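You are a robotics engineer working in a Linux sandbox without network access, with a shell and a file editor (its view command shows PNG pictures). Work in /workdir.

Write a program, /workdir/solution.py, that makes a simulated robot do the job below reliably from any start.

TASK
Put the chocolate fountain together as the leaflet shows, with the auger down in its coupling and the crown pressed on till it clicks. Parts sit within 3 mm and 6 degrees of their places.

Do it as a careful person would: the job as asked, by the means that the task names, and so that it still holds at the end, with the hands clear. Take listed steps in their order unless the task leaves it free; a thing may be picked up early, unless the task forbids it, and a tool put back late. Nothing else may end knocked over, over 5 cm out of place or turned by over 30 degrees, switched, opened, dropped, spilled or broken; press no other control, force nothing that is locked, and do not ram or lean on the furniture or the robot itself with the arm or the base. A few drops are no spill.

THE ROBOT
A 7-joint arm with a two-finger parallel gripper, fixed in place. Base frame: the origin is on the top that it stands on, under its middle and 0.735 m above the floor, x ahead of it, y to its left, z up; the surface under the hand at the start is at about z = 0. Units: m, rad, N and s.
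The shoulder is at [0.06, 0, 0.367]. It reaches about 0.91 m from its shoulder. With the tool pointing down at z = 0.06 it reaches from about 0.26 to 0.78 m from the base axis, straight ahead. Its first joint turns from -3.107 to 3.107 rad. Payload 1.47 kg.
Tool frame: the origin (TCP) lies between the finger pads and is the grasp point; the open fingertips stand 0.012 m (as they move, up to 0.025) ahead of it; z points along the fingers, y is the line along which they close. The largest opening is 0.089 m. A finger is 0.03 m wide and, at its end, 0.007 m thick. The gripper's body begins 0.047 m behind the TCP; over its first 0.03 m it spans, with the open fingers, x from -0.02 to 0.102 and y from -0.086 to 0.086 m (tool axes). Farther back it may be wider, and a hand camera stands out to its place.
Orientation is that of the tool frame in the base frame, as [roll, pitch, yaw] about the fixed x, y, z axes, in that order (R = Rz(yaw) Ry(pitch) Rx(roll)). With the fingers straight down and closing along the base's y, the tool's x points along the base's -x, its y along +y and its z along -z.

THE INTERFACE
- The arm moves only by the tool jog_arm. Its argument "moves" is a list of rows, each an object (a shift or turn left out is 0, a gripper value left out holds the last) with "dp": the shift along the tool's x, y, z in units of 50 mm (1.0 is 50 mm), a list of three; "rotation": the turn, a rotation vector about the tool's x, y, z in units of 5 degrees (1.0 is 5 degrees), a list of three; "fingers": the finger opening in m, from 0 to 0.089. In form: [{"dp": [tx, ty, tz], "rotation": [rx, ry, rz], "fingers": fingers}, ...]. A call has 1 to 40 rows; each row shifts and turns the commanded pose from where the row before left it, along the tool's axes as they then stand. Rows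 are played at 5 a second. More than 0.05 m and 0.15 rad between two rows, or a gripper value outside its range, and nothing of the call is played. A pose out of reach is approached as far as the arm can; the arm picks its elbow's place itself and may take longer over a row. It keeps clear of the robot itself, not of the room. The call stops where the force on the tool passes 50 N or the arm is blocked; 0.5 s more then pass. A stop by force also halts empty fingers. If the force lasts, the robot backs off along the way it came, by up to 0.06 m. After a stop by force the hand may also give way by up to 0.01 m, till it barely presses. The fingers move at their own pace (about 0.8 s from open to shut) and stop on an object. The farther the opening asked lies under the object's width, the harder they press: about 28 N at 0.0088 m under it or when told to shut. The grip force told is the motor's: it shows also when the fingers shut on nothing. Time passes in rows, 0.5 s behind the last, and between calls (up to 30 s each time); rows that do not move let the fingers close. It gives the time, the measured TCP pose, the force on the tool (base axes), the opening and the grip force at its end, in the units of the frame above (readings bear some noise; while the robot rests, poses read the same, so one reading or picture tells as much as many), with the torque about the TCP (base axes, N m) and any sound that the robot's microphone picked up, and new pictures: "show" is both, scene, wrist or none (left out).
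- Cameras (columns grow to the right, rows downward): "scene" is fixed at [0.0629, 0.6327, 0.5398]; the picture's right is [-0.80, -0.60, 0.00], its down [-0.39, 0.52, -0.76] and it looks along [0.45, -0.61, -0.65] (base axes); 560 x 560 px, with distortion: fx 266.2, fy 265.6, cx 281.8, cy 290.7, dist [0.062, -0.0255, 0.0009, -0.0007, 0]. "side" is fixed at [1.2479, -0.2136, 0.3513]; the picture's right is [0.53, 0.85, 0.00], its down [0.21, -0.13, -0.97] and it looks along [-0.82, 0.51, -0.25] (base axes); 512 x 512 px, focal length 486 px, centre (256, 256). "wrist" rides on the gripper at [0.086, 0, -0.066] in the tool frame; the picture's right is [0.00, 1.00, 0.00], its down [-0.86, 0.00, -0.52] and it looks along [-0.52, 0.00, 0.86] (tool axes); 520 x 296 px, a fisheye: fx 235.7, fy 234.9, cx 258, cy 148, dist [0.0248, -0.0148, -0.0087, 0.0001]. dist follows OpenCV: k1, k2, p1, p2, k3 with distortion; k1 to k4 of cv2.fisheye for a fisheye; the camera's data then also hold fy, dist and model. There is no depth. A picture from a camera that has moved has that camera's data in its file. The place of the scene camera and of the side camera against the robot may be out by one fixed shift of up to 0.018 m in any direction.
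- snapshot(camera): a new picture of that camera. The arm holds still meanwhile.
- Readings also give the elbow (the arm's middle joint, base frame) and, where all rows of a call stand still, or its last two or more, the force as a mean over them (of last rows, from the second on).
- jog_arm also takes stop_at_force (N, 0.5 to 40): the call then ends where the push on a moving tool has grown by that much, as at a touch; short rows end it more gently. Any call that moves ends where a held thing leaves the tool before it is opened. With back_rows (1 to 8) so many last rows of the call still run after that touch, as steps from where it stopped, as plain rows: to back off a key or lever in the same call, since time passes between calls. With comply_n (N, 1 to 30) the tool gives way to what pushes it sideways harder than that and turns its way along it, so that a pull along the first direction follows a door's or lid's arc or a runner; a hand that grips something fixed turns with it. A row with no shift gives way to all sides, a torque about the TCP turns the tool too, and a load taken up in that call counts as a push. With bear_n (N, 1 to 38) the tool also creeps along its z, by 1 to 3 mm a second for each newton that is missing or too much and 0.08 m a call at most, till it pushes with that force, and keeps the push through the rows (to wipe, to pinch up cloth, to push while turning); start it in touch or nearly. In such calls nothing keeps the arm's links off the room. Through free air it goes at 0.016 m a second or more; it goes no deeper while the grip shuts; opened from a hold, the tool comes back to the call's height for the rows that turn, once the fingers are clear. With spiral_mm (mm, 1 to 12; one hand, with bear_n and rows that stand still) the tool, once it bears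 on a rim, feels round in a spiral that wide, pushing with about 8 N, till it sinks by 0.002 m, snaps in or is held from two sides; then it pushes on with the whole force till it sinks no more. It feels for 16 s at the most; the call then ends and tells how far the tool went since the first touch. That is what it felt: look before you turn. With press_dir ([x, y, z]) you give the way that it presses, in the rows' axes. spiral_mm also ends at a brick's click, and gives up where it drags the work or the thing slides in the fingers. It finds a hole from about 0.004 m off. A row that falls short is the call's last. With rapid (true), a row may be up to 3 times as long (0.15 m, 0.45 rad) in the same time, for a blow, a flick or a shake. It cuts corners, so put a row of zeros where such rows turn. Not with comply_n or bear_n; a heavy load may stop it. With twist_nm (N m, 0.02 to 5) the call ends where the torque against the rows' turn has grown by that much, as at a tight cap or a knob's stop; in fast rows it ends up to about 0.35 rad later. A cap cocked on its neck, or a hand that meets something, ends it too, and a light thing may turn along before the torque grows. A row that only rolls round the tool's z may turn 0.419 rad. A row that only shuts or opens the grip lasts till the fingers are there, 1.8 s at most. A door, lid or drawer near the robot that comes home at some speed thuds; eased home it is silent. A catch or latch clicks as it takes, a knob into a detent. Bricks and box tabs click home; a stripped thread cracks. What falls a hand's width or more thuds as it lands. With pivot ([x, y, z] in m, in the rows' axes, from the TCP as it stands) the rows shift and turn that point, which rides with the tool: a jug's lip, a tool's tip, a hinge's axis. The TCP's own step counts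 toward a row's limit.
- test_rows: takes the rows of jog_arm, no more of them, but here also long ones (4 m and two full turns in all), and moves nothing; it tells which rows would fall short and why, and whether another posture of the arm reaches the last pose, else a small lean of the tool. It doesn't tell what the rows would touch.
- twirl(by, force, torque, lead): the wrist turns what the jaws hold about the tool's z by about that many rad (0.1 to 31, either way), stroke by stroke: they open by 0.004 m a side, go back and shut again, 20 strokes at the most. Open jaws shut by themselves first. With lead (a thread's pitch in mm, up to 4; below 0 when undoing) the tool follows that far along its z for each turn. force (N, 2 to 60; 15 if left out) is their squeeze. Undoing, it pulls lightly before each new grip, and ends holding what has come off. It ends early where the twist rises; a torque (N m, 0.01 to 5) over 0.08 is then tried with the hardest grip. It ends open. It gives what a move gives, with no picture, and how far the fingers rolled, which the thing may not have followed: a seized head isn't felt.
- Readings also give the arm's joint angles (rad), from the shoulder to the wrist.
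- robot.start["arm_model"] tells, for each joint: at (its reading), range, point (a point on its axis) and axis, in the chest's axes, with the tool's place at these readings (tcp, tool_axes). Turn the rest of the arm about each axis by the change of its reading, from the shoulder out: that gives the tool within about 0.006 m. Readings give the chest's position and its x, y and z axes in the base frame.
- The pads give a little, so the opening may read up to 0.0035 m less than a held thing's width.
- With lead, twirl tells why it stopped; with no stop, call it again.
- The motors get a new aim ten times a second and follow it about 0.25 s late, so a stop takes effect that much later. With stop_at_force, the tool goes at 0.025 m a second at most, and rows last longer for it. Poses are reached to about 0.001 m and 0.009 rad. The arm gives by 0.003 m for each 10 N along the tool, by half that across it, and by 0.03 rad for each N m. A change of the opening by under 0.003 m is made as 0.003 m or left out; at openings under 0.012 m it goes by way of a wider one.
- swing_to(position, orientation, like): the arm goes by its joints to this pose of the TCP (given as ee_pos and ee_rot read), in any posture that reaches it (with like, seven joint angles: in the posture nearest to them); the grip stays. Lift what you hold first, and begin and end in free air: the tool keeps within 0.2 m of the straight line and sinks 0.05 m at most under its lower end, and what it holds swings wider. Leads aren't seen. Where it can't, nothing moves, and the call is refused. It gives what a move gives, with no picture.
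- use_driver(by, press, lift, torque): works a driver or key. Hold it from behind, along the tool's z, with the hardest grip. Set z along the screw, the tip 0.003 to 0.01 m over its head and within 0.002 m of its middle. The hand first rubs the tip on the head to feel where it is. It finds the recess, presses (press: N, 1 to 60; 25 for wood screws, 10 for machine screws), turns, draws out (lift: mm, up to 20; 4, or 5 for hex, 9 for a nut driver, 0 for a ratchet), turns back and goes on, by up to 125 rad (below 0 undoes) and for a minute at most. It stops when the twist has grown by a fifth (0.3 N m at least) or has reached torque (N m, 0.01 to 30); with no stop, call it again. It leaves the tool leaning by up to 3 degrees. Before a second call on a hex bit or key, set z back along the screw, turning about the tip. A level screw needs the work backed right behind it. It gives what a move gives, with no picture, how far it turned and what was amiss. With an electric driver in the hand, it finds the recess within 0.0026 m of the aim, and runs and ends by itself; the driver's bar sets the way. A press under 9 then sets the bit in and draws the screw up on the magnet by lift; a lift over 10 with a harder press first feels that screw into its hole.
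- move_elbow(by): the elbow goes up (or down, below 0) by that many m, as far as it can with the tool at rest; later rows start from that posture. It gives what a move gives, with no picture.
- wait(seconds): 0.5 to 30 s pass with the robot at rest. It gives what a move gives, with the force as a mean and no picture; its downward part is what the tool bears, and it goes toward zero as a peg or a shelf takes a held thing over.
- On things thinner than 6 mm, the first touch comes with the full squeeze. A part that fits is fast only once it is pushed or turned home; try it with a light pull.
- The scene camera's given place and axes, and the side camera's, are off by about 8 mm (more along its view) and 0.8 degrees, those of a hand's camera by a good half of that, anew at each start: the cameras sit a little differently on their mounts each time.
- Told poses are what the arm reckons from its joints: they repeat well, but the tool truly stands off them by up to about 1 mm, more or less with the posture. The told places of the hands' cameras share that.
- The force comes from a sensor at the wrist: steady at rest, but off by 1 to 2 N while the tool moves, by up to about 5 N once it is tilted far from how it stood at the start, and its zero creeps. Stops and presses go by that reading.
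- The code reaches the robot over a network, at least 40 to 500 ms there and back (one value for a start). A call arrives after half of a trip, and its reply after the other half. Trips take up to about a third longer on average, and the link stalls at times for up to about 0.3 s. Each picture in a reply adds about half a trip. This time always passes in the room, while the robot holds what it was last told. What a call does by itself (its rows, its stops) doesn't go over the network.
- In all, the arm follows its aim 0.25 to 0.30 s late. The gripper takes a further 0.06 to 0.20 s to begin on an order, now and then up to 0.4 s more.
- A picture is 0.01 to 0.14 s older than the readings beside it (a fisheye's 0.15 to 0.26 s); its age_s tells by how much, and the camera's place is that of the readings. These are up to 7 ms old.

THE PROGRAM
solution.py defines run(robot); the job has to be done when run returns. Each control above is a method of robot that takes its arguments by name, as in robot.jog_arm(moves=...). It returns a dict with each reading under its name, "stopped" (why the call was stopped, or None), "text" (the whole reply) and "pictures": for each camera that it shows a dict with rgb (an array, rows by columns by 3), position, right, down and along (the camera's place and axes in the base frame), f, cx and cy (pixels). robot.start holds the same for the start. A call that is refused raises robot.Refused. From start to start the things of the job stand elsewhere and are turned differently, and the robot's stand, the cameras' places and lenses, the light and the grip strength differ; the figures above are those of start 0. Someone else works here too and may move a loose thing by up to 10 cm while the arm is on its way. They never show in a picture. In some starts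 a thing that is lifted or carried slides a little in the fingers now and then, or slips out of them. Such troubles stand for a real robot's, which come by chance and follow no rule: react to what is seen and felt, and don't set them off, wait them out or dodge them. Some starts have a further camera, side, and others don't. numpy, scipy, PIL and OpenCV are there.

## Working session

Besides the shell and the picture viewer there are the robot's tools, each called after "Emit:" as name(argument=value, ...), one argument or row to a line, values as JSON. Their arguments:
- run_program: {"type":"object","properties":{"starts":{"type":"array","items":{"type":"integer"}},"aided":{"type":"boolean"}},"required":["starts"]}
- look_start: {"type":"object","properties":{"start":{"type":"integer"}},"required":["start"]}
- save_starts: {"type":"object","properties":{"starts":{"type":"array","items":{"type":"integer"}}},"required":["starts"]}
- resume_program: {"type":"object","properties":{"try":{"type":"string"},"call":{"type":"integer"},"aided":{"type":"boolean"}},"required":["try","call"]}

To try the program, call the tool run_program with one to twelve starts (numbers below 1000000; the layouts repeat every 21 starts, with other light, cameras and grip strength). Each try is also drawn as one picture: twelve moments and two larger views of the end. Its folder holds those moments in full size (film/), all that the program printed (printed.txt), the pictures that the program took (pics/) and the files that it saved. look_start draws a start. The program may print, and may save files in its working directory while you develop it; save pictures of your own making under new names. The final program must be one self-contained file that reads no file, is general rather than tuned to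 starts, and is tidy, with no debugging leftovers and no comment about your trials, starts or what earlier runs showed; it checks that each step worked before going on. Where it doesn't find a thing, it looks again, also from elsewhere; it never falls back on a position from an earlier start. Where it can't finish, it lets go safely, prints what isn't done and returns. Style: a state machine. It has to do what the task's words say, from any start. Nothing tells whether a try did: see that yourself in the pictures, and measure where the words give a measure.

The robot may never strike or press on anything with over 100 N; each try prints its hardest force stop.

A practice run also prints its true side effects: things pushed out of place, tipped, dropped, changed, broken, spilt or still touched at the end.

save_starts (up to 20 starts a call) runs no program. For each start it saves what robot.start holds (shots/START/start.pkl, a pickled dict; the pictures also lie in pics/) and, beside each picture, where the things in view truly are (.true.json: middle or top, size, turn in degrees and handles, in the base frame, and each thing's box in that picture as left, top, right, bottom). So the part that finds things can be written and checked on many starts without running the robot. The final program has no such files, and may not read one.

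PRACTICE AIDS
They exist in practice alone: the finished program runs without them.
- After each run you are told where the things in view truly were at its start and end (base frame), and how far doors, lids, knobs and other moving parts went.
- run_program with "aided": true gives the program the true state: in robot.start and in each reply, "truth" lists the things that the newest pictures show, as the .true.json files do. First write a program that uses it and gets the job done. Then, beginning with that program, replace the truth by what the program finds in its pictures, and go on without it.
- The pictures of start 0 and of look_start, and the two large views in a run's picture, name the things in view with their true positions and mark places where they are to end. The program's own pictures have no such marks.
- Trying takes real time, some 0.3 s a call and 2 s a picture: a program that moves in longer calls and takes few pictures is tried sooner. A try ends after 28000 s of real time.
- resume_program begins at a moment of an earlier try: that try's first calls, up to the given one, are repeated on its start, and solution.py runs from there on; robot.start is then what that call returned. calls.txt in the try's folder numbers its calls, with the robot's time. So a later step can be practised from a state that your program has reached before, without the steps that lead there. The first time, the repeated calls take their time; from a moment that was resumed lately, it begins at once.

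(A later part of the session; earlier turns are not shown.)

Emit:
run_program(
  starts=[80,81,82,83,84,85,86,87,88,91,92,93],
  aided=true,
)

```text
start 80: the program ran to its end; ended at 507 s after 323 calls; force stops 0; side effects: none; picture: runs/033_start80/film.png
truly, at the start (base frame, m): chocolate fountain base middle [0.46, 0.26, 0.05], turned 0.0 degrees; fountain basin middle [0.117, 0.307, 0.023], turned -1.0 degrees; drive coupling middle [0.268, 0.182, 0.017], turned 106.0 degrees; auger middle [0.269, 0.28, 0.071], turned -1.0 degrees; fountain tower middle [0.27, 0.36, 0.084], turned -1.0 degrees; lump sieve middle [0.738, 0.211, 0.017], turned 2.0 degrees; large tier middle [0.652, 0.325, 0.019], turned 2.0 degrees; medium tier middle [0.801, 0.342, 0.019], turned 2.0 degrees; small tier middle [0.632, 0.2, 0.019], turned 2.0 degrees; fountain crown middle [0.828, 0.23, 0.019], turned -97.0 degrees
truly, at the end (base frame, m): chocolate fountain base middle [0.46, 0.26, 0.05], turned 0.0 degrees; fountain basin middle [0.46, 0.26, 0.094], turned -20.0 degrees; drive coupling middle [0.46, 0.26, 0.1], turned 93.0 degrees; auger middle [0.46, 0.26, 0.168], turned -86.0 degrees; fountain tower middle [0.46, 0.261, 0.159], turned -20.0 degrees; lump sieve middle [0.459, 0.261, 0.092], turned 75.0 degrees; large tier middle [0.46, 0.261, 0.127], turned 11.0 degrees; medium tier middle [0.46, 0.261, 0.164], turned 28.0 degrees; small tier middle [0.46, 0.261, 0.2], turned 47.0 degrees; fountain crown middle [0.46, 0.261, 0.244], turned 31.0 degrees; chocolate fountain leaflet middle [0.418, 0.528, 0.133], turned 1.0 degrees; tier tray middle [0.729, 0.279, 0.006], turned 2.0 degrees
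truly, parts that move: kitchen tap lever turns from 0 (shut) to 40 (open) degrees: -0 at the start, -0 to -0 on the way, -0 at the end
The fountain is together and its crown has clicked.

start 81: the program ran to its end; ended at 498 s after 328 calls; force stops 0; side effects: none; picture: runs/033_start81/film.png
truly, at the start (base frame, m): chocolate fountain base middle [0.49, -0.21, 0.05], turned -180.0 degrees; fountain basin middle [0.834, -0.244, 0.023], turned -177.0 degrees; drive coupling middle [0.714, -0.235, 0.017], turned -82.0 degrees; auger middle [0.681, -0.226, 0.071], turned -177.0 degrees; fountain tower middle [0.684, -0.306, 0.084], turned -177.0 degrees; lump sieve middle [0.214, -0.169, 0.017], turned 180.0 degrees; large tier middle [0.295, -0.287, 0.019], turned 180.0 degrees; medium tier middle [0.145, -0.297, 0.019], turned -180.0 degrees; small tier middle [0.32, -0.162, 0.019], turned -180.0 degrees; fountain crown middle [0.112, -0.167, 0.019], turned -180.0 degrees; chocolate fountain leaflet middle [0.513, -0.493, 0.133], turned 175.0 degrees; tier tray middle [0.22, -0.237, 0.006], turned -180.0 degrees
truly, at the end (base frame, m): chocolate fountain base middle [0.49, -0.21, 0.05], turned 180.0 degrees; fountain basin middle [0.49, -0.21, 0.094], turned 63.0 degrees; drive coupling middle [0.49, -0.21, 0.1], turned -91.0 degrees; auger middle [0.491, -0.211, 0.168], turned 179.0 degrees; fountain tower middle [0.491, -0.209, 0.159], turned 173.0 degrees; lump sieve middle [0.49, -0.209, 0.092], turned -19.0 degrees; large tier middle [0.491, -0.209, 0.128], turned -176.0 degrees; medium tier middle [0.491, -0.209, 0.164], turned -78.0 degrees; small tier middle [0.491, -0.209, 0.2], turned 162.0 degrees; fountain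 crown middle [0.491, -0.209, 0.244], turned 135.0 degrees; chocolate fountain leaflet middle [0.513, -0.493, 0.133], turned 175.0 degrees; tier tray middle [0.22, -0.237, 0.006], turned 180.0 degrees
truly, parts that move: kitchen tap lever turns from 0 (shut) to 40 (open) degrees: -0 at the start, -0 to -0 on the way, -0 at the end; kitchen tap spout turns from 0 (shut) to 60 (open) degrees: 0 at the start, 0 to 0 on the way, 0 at the end
The fountain is together and its crown has clicked.

start 82: the program ran to its end; ended at 506 s after 319 calls; force stops 0; side effects: none; picture: runs/033_start82/film.png
truly, at the start (base frame, m): chocolate fountain base middle [0.509, -0.141, 0.05], turned -45.0 degrees; fountain basin middle [0.315, 0.119, 0.023], turned -45.0 degrees; drive coupling middle [0.301, -0.047, 0.017], turned 171.0 degrees; auger middle [0.404, -0.006, 0.071], turned -45.0 degrees; fountain tower middle [0.461, 0.051, 0.084], turned -45.0 degrees; lump sieve middle [0.669, -0.367, 0.017], turned -46.0 degrees; large tier middle [0.697, -0.227, 0.019], turned -46.0 degrees; medium tier middle [0.809, -0.328, 0.019], turned -46.0 degrees; small tier middle [0.59, -0.296, 0.019], turned -46.0 degrees; fountain crown middle [0.738, -0.442, 0.019], turned -46.0 degrees; basin tray middle [0.337, 0.069, 0.008], turned -45.0 degrees
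truly, at the end (base frame, m): chocolate fountain base middle [0.508, -0.142, 0.05], turned -46.0 degrees; fountain basin middle [0.508, -0.142, 0.094], turned -121.0 degrees; drive coupling middle [0.508, -0.141, 0.1], turned 134.0 degrees; auger middle [0.509, -0.142, 0.168], turned -46.0 degrees; fountain tower middle [0.508, -0.142, 0.159], turned -74.0 degrees; lump sieve middle [0.507, -0.142, 0.092], turned 16.0 degrees; large tier middle [0.508, -0.142, 0.127], turned -46.0 degrees; medium tier middle [0.508, -0.142, 0.163], turned -16.0 degrees; small tier middle [0.508, -0.142, 0.2], turned -1.0 degrees; fountain crown middle [0.508, -0.142, 0.244], turned -11.0 degrees; chocolate fountain leaflet middle [0.691, 0.077, 0.133], turned -42.0 degrees; tier tray middle [0.714, -0.316, 0.006], turned -46.0 degrees; basin tray middle [0.337, 0.069, 0.008], turned -45.0 degrees
truly, parts that move: kitchen tap lever turns from 0 (shut) to 40 (open) degrees: -0 at the start, -0 to -0 on the way, -0 at the end; kitchen tap spout turns from 0 (shut) to 60 (open) degrees: 0 at the start, 0 to 0 on the way, 0 at the end
The fountain is together and its crown has clicked.

start 83: the program ran to its end; ended at 546 s after 379 calls; force stops 0; side effects: none; picture: runs/033_start83/film.png
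truly, at the start (base frame, m): chocolate fountain base middle [0.46, 0.26, 0.05], turned 0.0 degrees; fountain basin middle [0.138, 0.307, 0.023], turned 0.0 degrees; drive coupling middle [0.252, 0.224, 0.017], turned 117.0 degrees; auger middle [0.29, 0.282, 0.071], turned 0.0 degrees; fountain tower middle [0.29, 0.362, 0.084], turned 0.0 degrees; lump sieve middle [0.736, 0.219, 0.017], turned 0.0 degrees; large tier middle [0.655, 0.337, 0.019], turned 0.0 degrees; medium tier middle [0.805, 0.347, 0.019], turned 0.0 degrees; small tier middle [0.63, 0.212, 0.019], turned 0.0 degrees; fountain crown middle [0.838, 0.217, 0.019], turned 0.0 degrees
truly, at the end (base frame, m): chocolate fountain base middle [0.46, 0.26, 0.05], turned 0.0 degrees; fountain basin middle [0.46, 0.26, 0.094], turned -65.0 degrees; drive coupling middle [0.46, 0.26, 0.1], turned 90.0 degrees; auger middle [0.46, 0.259, 0.168], turned -1.0 degrees; fountain tower middle [0.461, 0.259, 0.159], turned 1.0 degrees; lump sieve middle [0.461, 0.259, 0.092], turned 70.0 degrees; large tier middle [0.461, 0.259, 0.128], turned 10.0 degrees; medium tier middle [0.461, 0.259, 0.163], turned 31.0 degrees; small tier middle [0.461, 0.259, 0.2], turned 46.0 degrees; fountain crown middle [0.461, 0.259, 0.244], turned 135.0 degrees; chocolate fountain leaflet middle [0.411, 0.531, 0.133], turned -1.0 degrees; tier tray middle [0.73, 0.287, 0.006], turned 0.0 degrees; basin tray middle [0.19, 0.287, 0.008], turned 0.0 degrees
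truly, parts that move: kitchen tap lever turns from 0 (shut) to 40 (open) degrees: -0 at the start, -0 to -0 on the way, -0 at the end
grasp, drive coupling: it has moved
The fountain is together and its crown has clicked.

start 84: the program ran to its end; ended at 467 s after 325 calls; force stops 0; side effects: none; picture: runs/033_start84/film.png
truly, at the start (base frame, m): chocolate fountain base middle [0.46, 0.26, 0.05], turned 0.0 degrees; fountain basin middle [0.138, 0.307, 0.023], turned 0.0 degrees; drive coupling middle [0.296, 0.179, 0.017], turned -6.0 degrees; auger middle [0.29, 0.282, 0.071], turned 0.0 degrees; fountain tower middle [0.29, 0.362, 0.084], turned 0.0 degrees; lump sieve middle [0.736, 0.219, 0.017], turned 0.0 degrees; large tier middle [0.655, 0.337, 0.019], turned 0.0 degrees; medium tier middle [0.805, 0.347, 0.019], turned 0.0 degrees; small tier middle [0.63, 0.212, 0.019], turned 0.0 degrees; fountain crown middle [0.838, 0.217, 0.019], turned 0.0 degrees; basin tray middle [0.19, 0.287, 0.008], turned 0.0 degrees; chocolate fountain leaflet middle [0.46, 0.542, 0.133], turned -4.0 degrees
truly, at the end (base frame, m): chocolate fountain base middle [0.46, 0.26, 0.05], turned 0.0 degrees; fountain basin middle [0.46, 0.26, 0.094], turned -65.0 degrees; drive coupling middle [0.46, 0.26, 0.1], turned 2.0 degrees; auger middle [0.46, 0.26, 0.168], turned 4.0 degrees; fountain tower middle [0.46, 0.259, 0.159], turned -31.0 degrees; lump sieve middle [0.46, 0.259, 0.092], turned 70.0 degrees; large tier middle [0.461, 0.259, 0.128], turned 11.0 degrees; medium tier middle [0.46, 0.26, 0.163], turned 27.0 degrees; small tier middle [0.46, 0.26, 0.2], turned 50.0 degrees; fountain crown middle [0.46, 0.259, 0.244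], turned 135.0 degrees; chocolate fountain leaflet middle [0.46, 0.542, 0.133], turned -4.0 degrees; tier tray middle [0.73, 0.287, 0.006], turned 0.0 degrees; basin tray middle [0.19, 0.287, 0.008], turned 0.0 degrees
truly, parts that move: kitchen tap lever turns from 0 (shut) to 40 (open) degrees: -0 at the start, -0 to -0 on the way, -0 at the end
The fountain is together and its crown has clicked.

start 85: the program ran to its end; ended at 566 s after 392 calls; force stops 0; side effects: none; picture: runs/033_start85/film.png
truly, at the start (base frame, m): chocolate fountain base middle [0.26, -0.41, 0.05], turned -90.0 degrees; fountain basin middle [0.301, -0.069, 0.023], turned -90.0 degrees; drive coupling middle [0.175, -0.16, 0.017], turned -90.0 degrees; auger middle [0.276, -0.221, 0.071], turned -90.0 degrees; fountain tower middle [0.356, -0.221, 0.084], turned -90.0 degrees; lump sieve middle [0.217, -0.686, 0.017], turned -90.0 degrees; large tier middle [0.334, -0.604, 0.019], turned -90.0 degrees; medium tier middle [0.345, -0.754, 0.019], turned -90.0 degrees; small tier middle [0.209, -0.58, 0.019], turned -90.0 degrees; fountain crown middle [0.216, -0.788, 0.019], turned -90.0 degrees; chocolate fountain leaflet middle [0.536, -0.452, 0.133], turned -89.0 degrees; tier tray middle [0.285, -0.679, 0.006], turned -90.0 degrees; basin tray middle [0.281, -0.121, 0.008], turned -90.0 degrees
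truly, at the end (base frame, m): chocolate fountain base middle [0.26, -0.41, 0.05], turned -90.0 degrees; fountain basin middle [0.26, -0.409, 0.094], turned -161.0 degrees; drive coupling middle [0.26, -0.41, 0.1], turned 180.0 degrees; auger middle [0.261, -0.409, 0.168], turned -90.0 degrees; fountain tower middle [0.261, -0.41, 0.159], turned -130.0 degrees; lump sieve middle [0.26, -0.409, 0.092], turned -34.0 degrees; large tier middle [0.261, -0.41, 0.128], turned -85.0 degrees; medium tier middle [0.261, -0.41, 0.164], turned -88.0 degrees; small tier middle [0.261, -0.41, 0.2], turned -49.0 degrees; fountain crown middle [0.261, -0.41, 0.244], turned -60.0 degrees; chocolate fountain leaflet middle [0.536, -0.452, 0.133], turned -89.0 degrees; tier tray middle [0.285, -0.679, 0.006], turned -90.0 degrees; basin tray middle [0.281, -0.121, 0.008], turned -90.0 degrees
truly, parts that move: kitchen tap lever turns from 0 (shut) to 40 (open) degrees: -0 at the start, -0 to -0 on the way, -0 at the end; kitchen tap spout turns from 0 (shut) to 60 (open) degrees: 0 at the start, 0 to 0 on the way, 0 at the end
lift, basin: a move was stopped: stopped in row 3: the held thing left the tool; the commanded pose is now the measured one
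grasp, medium tier: it has moved
The fountain is together and its crown has clicked.

start 86: the program ran to its end; ended at 654 s after 455 calls; force stops 0; side effects: none; picture: runs/033_start86/film.png
truly, at the start (base frame, m): chocolate fountain base middle [0.41, 0.26, 0.05], turned 0.0 degrees; fountain basin middle [0.088, 0.307, 0.023], turned 0.0 degrees; drive coupling middle [0.239, 0.192, 0.017], turned -72.0 degrees; auger middle [0.24, 0.282, 0.071], turned 0.0 degrees; fountain tower middle [0.24, 0.362, 0.084], turned 0.0 degrees; lump sieve middle [0.677, 0.214, 0.017], turned 0.0 degrees; large tier middle [0.596, 0.332, 0.019], turned 0.0 degrees; medium tier middle [0.746, 0.342, 0.019], turned 0.0 degrees; small tier middle [0.571, 0.207, 0.019], turned 0.0 degrees; fountain crown middle [0.779, 0.212, 0.019], turned 0.0 degrees; chocolate fountain leaflet middle [0.438, 0.539, 0.133], turned -3.0 degrees; tier tray middle [0.671, 0.282, 0.006], turned 0.0 degrees; basin tray middle [0.14, 0.287, 0.008], turned 0.0 degrees
truly, at the end (base frame, m): chocolate fountain base middle [0.41, 0.26, 0.05], turned 0.0 degrees; fountain basin middle [0.41, 0.26, 0.094], turned -104.0 degrees; drive coupling middle [0.41, 0.26, 0.1], turned -88.0 degrees; auger middle [0.41, 0.26, 0.168], turned 5.0 degrees; fountain tower middle [0.41, 0.26, 0.159], turned -32.0 degrees; lump sieve middle [0.41, 0.259, 0.092], turned 55.0 degrees; large tier middle [0.41, 0.26, 0.127], turned -1.0 degrees; medium tier middle [0.411, 0.26, 0.164], turned 4.0 degrees; small tier middle [0.41, 0.26, 0.199], turned 58.0 degrees; fountain crown middle [0.41, 0.26, 0.244], turned -69.0 degrees; chocolate fountain leaflet middle [0.438, 0.539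, 0.133], turned -3.0 degrees; tier tray middle [0.671, 0.282, 0.006], turned 0.0 degrees; basin tray middle [0.14, 0.287, 0.008], turned 0.0 degrees
lift, tower: a move was stopped: stopped in row 3: the held thing left the tool; the commanded pose is now the measured one
carry, tower: a swing was stopped: the held thing left the tool; the commanded pose is now the measured one
carry, crown: a swing was stopped: the held thing left the tool; the commanded pose is now the measured one
The fountain is together and its crown has clicked.

start 87: the program ran to its end; ended at 514 s after 383 calls; force stops 0; side effects: none; picture: runs/033_start87/film.png
truly, at the start (base frame, m): chocolate fountain base middle [0.438, -0.071, 0.05], turned -45.0 degrees; fountain basin middle [0.244, 0.19, 0.023], turned -45.0 degrees; drive coupling middle [0.245, 0.013, 0.017], turned 14.0 degrees; auger middle [0.334, 0.065, 0.071], turned -45.0 degrees; fountain tower middle [0.39, 0.122, 0.084], turned -45.0 degrees; lump sieve middle [0.605, -0.295, 0.017], turned -45.0 degrees; large tier middle [0.631, -0.154, 0.019], turned -45.0 degrees; medium tier middle [0.744, -0.253, 0.019], turned -45.0 degrees; small tier middle [0.525, -0.225, 0.019], turned -45.0 degrees; fountain crown middle [0.675, -0.368, 0.019], turned -45.0 degrees; chocolate fountain leaflet middle [0.647, 0.105, 0.133], turned -46.0 degrees; basin tray middle [0.267, 0.139, 0.008], turned -45.0 degrees; tier tray middle [0.648, -0.243, 0.006], turned -45.0 degrees; kitchen tap lever middle [0.779, 0.316, 0.247], turned to -0.0 degrees (shut 0.0, open 40.0)
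truly, at the end (base frame, m): chocolate fountain base middle [0.438, -0.071, 0.05], turned -45.0 degrees; fountain basin middle [0.439, -0.071, 0.094], turned -135.0 degrees; drive coupling middle [0.438, -0.071, 0.1], turned -44.0 degrees; auger middle [0.439, -0.071, 0.168], turned -43.0 degrees; fountain tower middle [0.388, 0.121, 0.084], turned 85.0 degrees; lump sieve middle [0.605, -0.295, 0.017], turned -45.0 degrees; large tier middle [0.631, -0.154, 0.019], turned -45.0 degrees; medium tier middle [0.744, -0.253, 0.019], turned -45.0 degrees; small tier middle [0.525, -0.225, 0.019], turned -45.0 degrees; fountain crown middle [0.675, -0.368, 0.019], turned -45.0 degrees; basin tray middle [0.267, 0.139, 0.008], turned -45.0 degrees; chocolate fountain leaflet middle [0.647, 0.105, 0.133], turned -46.0 degrees; kitchen tap lever middle [0.779, 0.316, 0.247], turned to -0.0 degrees (shut 0.0, open 40.0)
truly, parts that move: kitchen tap lever turns from 0 (shut) to 40 (open) degrees: -0 at the start, -0 to -0 on the way, -0 at the end; kitchen tap spout turns from 0 (shut) to 60 (open) degrees: 0 at the start, 0 to 0 on the way, 0 at the end
carry, tower: the fountain is not where it was
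carry, tower: the fountain is not where it was
carry, tower: the fountain is not where it was
carry, tower: the fountain is not where it was
carry, tower: the fountain is not where it was
carry, tower: the fountain is not where it was
carry, tower: the fountain is not where it was
Not done: the tower is not fitted, the lump sieve is not fitted, the large tier is not fitted, the medium tier is not fitted, the small tier is not fitted, the crown is n

start 88: the program ran to its end; ended at 444 s after 336 calls; force stops 0; side effects: none; picture: runs/033_start88/film.png
truly, at the start (base frame, m): chocolate fountain base middle [0.46, 0.26, 0.05], turned 0.0 degrees; fountain basin middle [0.138, 0.307, 0.023], turned 0.0 degrees; drive coupling middle [0.285, 0.196, 0.017], turned -95.0 degrees; auger middle [0.29, 0.282, 0.071], turned 0.0 degrees; fountain tower middle [0.29, 0.362, 0.084], turned 0.0 degrees; lump sieve middle [0.736, 0.219, 0.017], turned 0.0 degrees; large tier middle [0.655, 0.337, 0.019], turned 0.0 degrees; medium tier middle [0.805, 0.347, 0.019], turned 0.0 degrees; small tier middle [0.63, 0.212, 0.019], turned 0.0 degrees; fountain crown middle [0.838, 0.217, 0.019], turned 0.0 degrees; chocolate fountain leaflet middle [0.449, 0.543, 0.133], turned -5.0 degrees; kitchen tap lever middle [0.428, 0.775, 0.247], turned to -0.0 degrees (shut 0.0, open 40.0); basin tray middle [0.19, 0.287, 0.008], turned 0.0 degrees; kitchen tap spout middle [0.523, 0.796, 0.448], turned to 0.0 degrees (shut 0.0, open 60.0)
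truly, at the end (base frame, m): chocolate fountain base middle [0.46, 0.26, 0.05], turned 0.0 degrees; fountain basin middle [0.461, 0.26, 0.094], turned -65.0 degrees; drive coupling middle [0.46, 0.26, 0.1], turned 180.0 degrees; auger middle [0.461, 0.259, 0.168], turned -1.0 degrees; fountain tower middle [0.461, 0.259, 0.159], turned 1.0 degrees; lump sieve middle [0.461, 0.259, 0.092], turned 70.0 degrees; large tier middle [0.461, 0.259, 0.128], turned 10.0 degrees; medium tier middle [0.461, 0.26, 0.164], turned 27.0 degrees; small tier middle [0.461, 0.26, 0.2], turned 50.0 degrees; fountain crown middle [0.461, 0.259, 0.244], turned 135.0 degrees; chocolate fountain leaflet middle [0.449, 0.543, 0.133], turned -5.0 degrees; tier tray middle [0.73, 0.287, 0.006], turned 0.0 degrees; basin tray middle [0.19, 0.287, 0.008], turned 0.0 degrees
truly, parts that move: kitchen tap lever turns from 0 (shut) to 40 (open) degrees: -0 at the start, -0 to -0 on the way, -0 at the end; kitchen tap spout turns from 0 (shut) to 60 (open) degrees: 0 at the start, 0 to 0 on the way, 0 at the end
The fountain is together and its crown has clicked.

start 91: the program ran to its end; ended at 592 s after 351 calls; force stops 0; side effects: none; picture: runs/033_start91/film.png
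truly, at the start (base frame, m): chocolate fountain base middle [0.51, 0.21, 0.05], turned 0.0 degrees; fountain basin middle [0.188, 0.257, 0.023], turned 0.0 degrees; drive coupling middle [0.289, 0.135, 0.017], turned 142.0 degrees; auger middle [0.34, 0.232, 0.071], turned 0.0 degrees; fountain tower middle [0.34, 0.312, 0.084], turned 0.0 degrees; lump sieve middle [0.779, 0.161, 0.017], turned 2.0 degrees; large tier middle [0.695, 0.277, 0.019], turned 2.0 degrees; medium tier middle [0.845, 0.291, 0.019], turned 2.0 degrees; small tier middle [0.674, 0.152, 0.019], turned 2.0 degrees; fountain crown middle [0.882, 0.162, 0.019], turned 2.0 degrees; basin tray middle [0.24, 0.237, 0.008], turned 0.0 degrees
truly, at the end (base frame, m): chocolate fountain base middle [0.51, 0.21, 0.05], turned 0.0 degrees; fountain basin middle [0.51, 0.209, 0.094], turned -75.0 degrees; drive coupling middle [0.51, 0.21, 0.1], turned 85.0 degrees; auger middle [0.51, 0.21, 0.168], turned -9.0 degrees; fountain tower middle [0.51, 0.21, 0.159], turned -42.0 degrees; lump sieve middle [0.51, 0.209, 0.092], turned 82.0 degrees; large tier middle [0.51, 0.21, 0.128], turned 0.0 degrees; medium tier middle [0.51, 0.211, 0.163], turned -41.0 degrees; small tier middle [0.51, 0.211, 0.2], turned 36.0 degrees; fountain crown middle [0.51, 0.21, 0.244], turned 121.0 degrees; chocolate fountain leaflet middle [0.496, 0.488, 0.133], turned 2.0 degrees; tier tray middle [0.772, 0.229, 0.006], turned 2.0 degrees; basin tray middle [0.24, 0.237, 0.008], turned 0.0 degrees
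truly, parts that move: kitchen tap lever turns from 0 (shut) to 40 (open) degrees: -0 at the start, -0 to -0 on the way, -0 at the end; kitchen tap spout turns from 0 (shut) to 60 (open) degrees: 0 at the start, 0 to 0 on the way, 0 at the end
grasp, large tier: a move was stopped: it fell short
The fountain is together and its crown has clicked.

start 92: the program ran to its end; ended at 527 s after 327 calls; force stops 0; side effects: none; picture: runs/033_start92/film.png
truly, at the start (base frame, m): chocolate fountain base middle [0.46, 0.26, 0.05], turned 0.0 degrees; fountain basin middle [0.116, 0.3, 0.023], turned 2.0 degrees; drive coupling middle [0.237, 0.225, 0.017], turned -137.0 degrees; auger middle [0.269, 0.28, 0.071], turned 2.0 degrees; fountain tower middle [0.266, 0.359, 0.084], turned 2.0 degrees; lump sieve middle [0.736, 0.208, 0.017], turned -1.0 degrees; large tier middle [0.657, 0.327, 0.019], turned -1.0 degrees; medium tier middle [0.807, 0.335, 0.019], turned -1.0 degrees; small tier middle [0.63, 0.202, 0.019], turned -1.0 degrees; fountain crown middle [0.833, 0.234, 0.019], turned 169.0 degrees; basin tray middle [0.169, 0.281, 0.008], turned 2.0 degrees; chocolate fountain leaflet middle [0.445, 0.54, 0.133], turned 3.0 degrees; kitchen tap lever middle [0.428, 0.775, 0.247], turned to -0.0 degrees (shut 0.0, open 40.0)
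truly, at the end (base frame, m): chocolate fountain base middle [0.46, 0.26, 0.05], turned 0.0 degrees; fountain basin middle [0.459, 0.26, 0.094], turned -88.0 degrees; drive coupling middle [0.46, 0.26, 0.1], turned 180.0 degrees; auger middle [0.459, 0.259, 0.168], turned 0.0 degrees; fountain tower middle [0.46, 0.26, 0.159], turned -68.0 degrees; lump sieve middle [0.459, 0.26, 0.092], turned 70.0 degrees; large tier middle [0.46, 0.26, 0.128], turned 10.0 degrees; medium tier middle [0.46, 0.261, 0.163], turned 24.0 degrees; small tier middle [0.46, 0.26, 0.2], turned 49.0 degrees; fountain crown middle [0.46, 0.26, 0.244], turned -56.0 degrees; chocolate fountain leaflet middle [0.445, 0.54, 0.133], turned 3.0 degrees; tier tray middle [0.731, 0.276, 0.006], turned -1.0 degrees
truly, parts that move: kitchen tap lever turns from 0 (shut) to 40 (open) degrees: -0 at the start, -0 to -0 on the way, -0 at the end
The fountain is together and its crown has clicked.

start 93: the program ran to its end; ended at 552 s after 325 calls; force stops 0; side effects: none; picture: runs/033_start93/film.png
truly, at the start (base frame, m): chocolate fountain base middle [0.495, 0.198, 0.05], turned -135.0 degrees; fountain basin middle [0.756, 0.392, 0.023], turned -135.0 degrees; drive coupling middle [0.634, 0.361, 0.017], turned -79.0 degrees; auger middle [0.631, 0.303, 0.071], turned -135.0 degrees; fountain tower middle [0.687, 0.246, 0.084], turned -135.0 degrees; lump sieve middle [0.271, 0.032, 0.017], turned -135.0 degrees; large tier middle [0.412, 0.006, 0.019], turned -135.0 degrees; medium tier middle [0.313, -0.108, 0.019], turned -135.0 degrees; small tier middle [0.341, 0.112, 0.019], turned -135.0 degrees; fountain crown middle [0.197, -0.039, 0.019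], turned -135.0 degrees; tier tray middle [0.323, -0.012, 0.006], turned -135.0 degrees; chocolate fountain leaflet middle [0.683, -0.015, 0.133], turned -131.0 degrees
truly, at the end (base frame, m): chocolate fountain base middle [0.495, 0.198, 0.05], turned -135.0 degrees; fountain basin middle [0.495, 0.198, 0.094], turned 113.0 degrees; drive coupling middle [0.495, 0.198, 0.1], turned -136.0 degrees; auger middle [0.495, 0.198, 0.168], turned -137.0 degrees; fountain tower middle [0.496, 0.199, 0.159], turned -141.0 degrees; lump sieve middle [0.496, 0.198, 0.092], turned 75.0 degrees; large tier middle [0.496, 0.199, 0.128], turned -179.0 degrees; medium tier middle [0.496, 0.199, 0.164], turned -136.0 degrees; small tier middle [0.496, 0.199, 0.2], turned -107.0 degrees; fountain crown middle [0.496, 0.199, 0.244], turned 157.0 degrees; chocolate fountain leaflet middle [0.683, -0.015, 0.133], turned -131.0 degrees; tier tray middle [0.323, -0.012, 0.006], turned -135.0 degrees; basin tray middle [0.705, 0.37, 0.008], turned -135.0 degrees
truly, parts that move: kitchen tap lever turns from 0 (shut) to 40 (open) degrees: -0 at the start, -0 to -0 on the way, -0 at the end; kitchen tap spout turns from 0 (shut) to 60 (open) degrees: 0 at the start, 0 to 0 on the way, 0 at the end
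The fountain is together and its crown has clicked.
```

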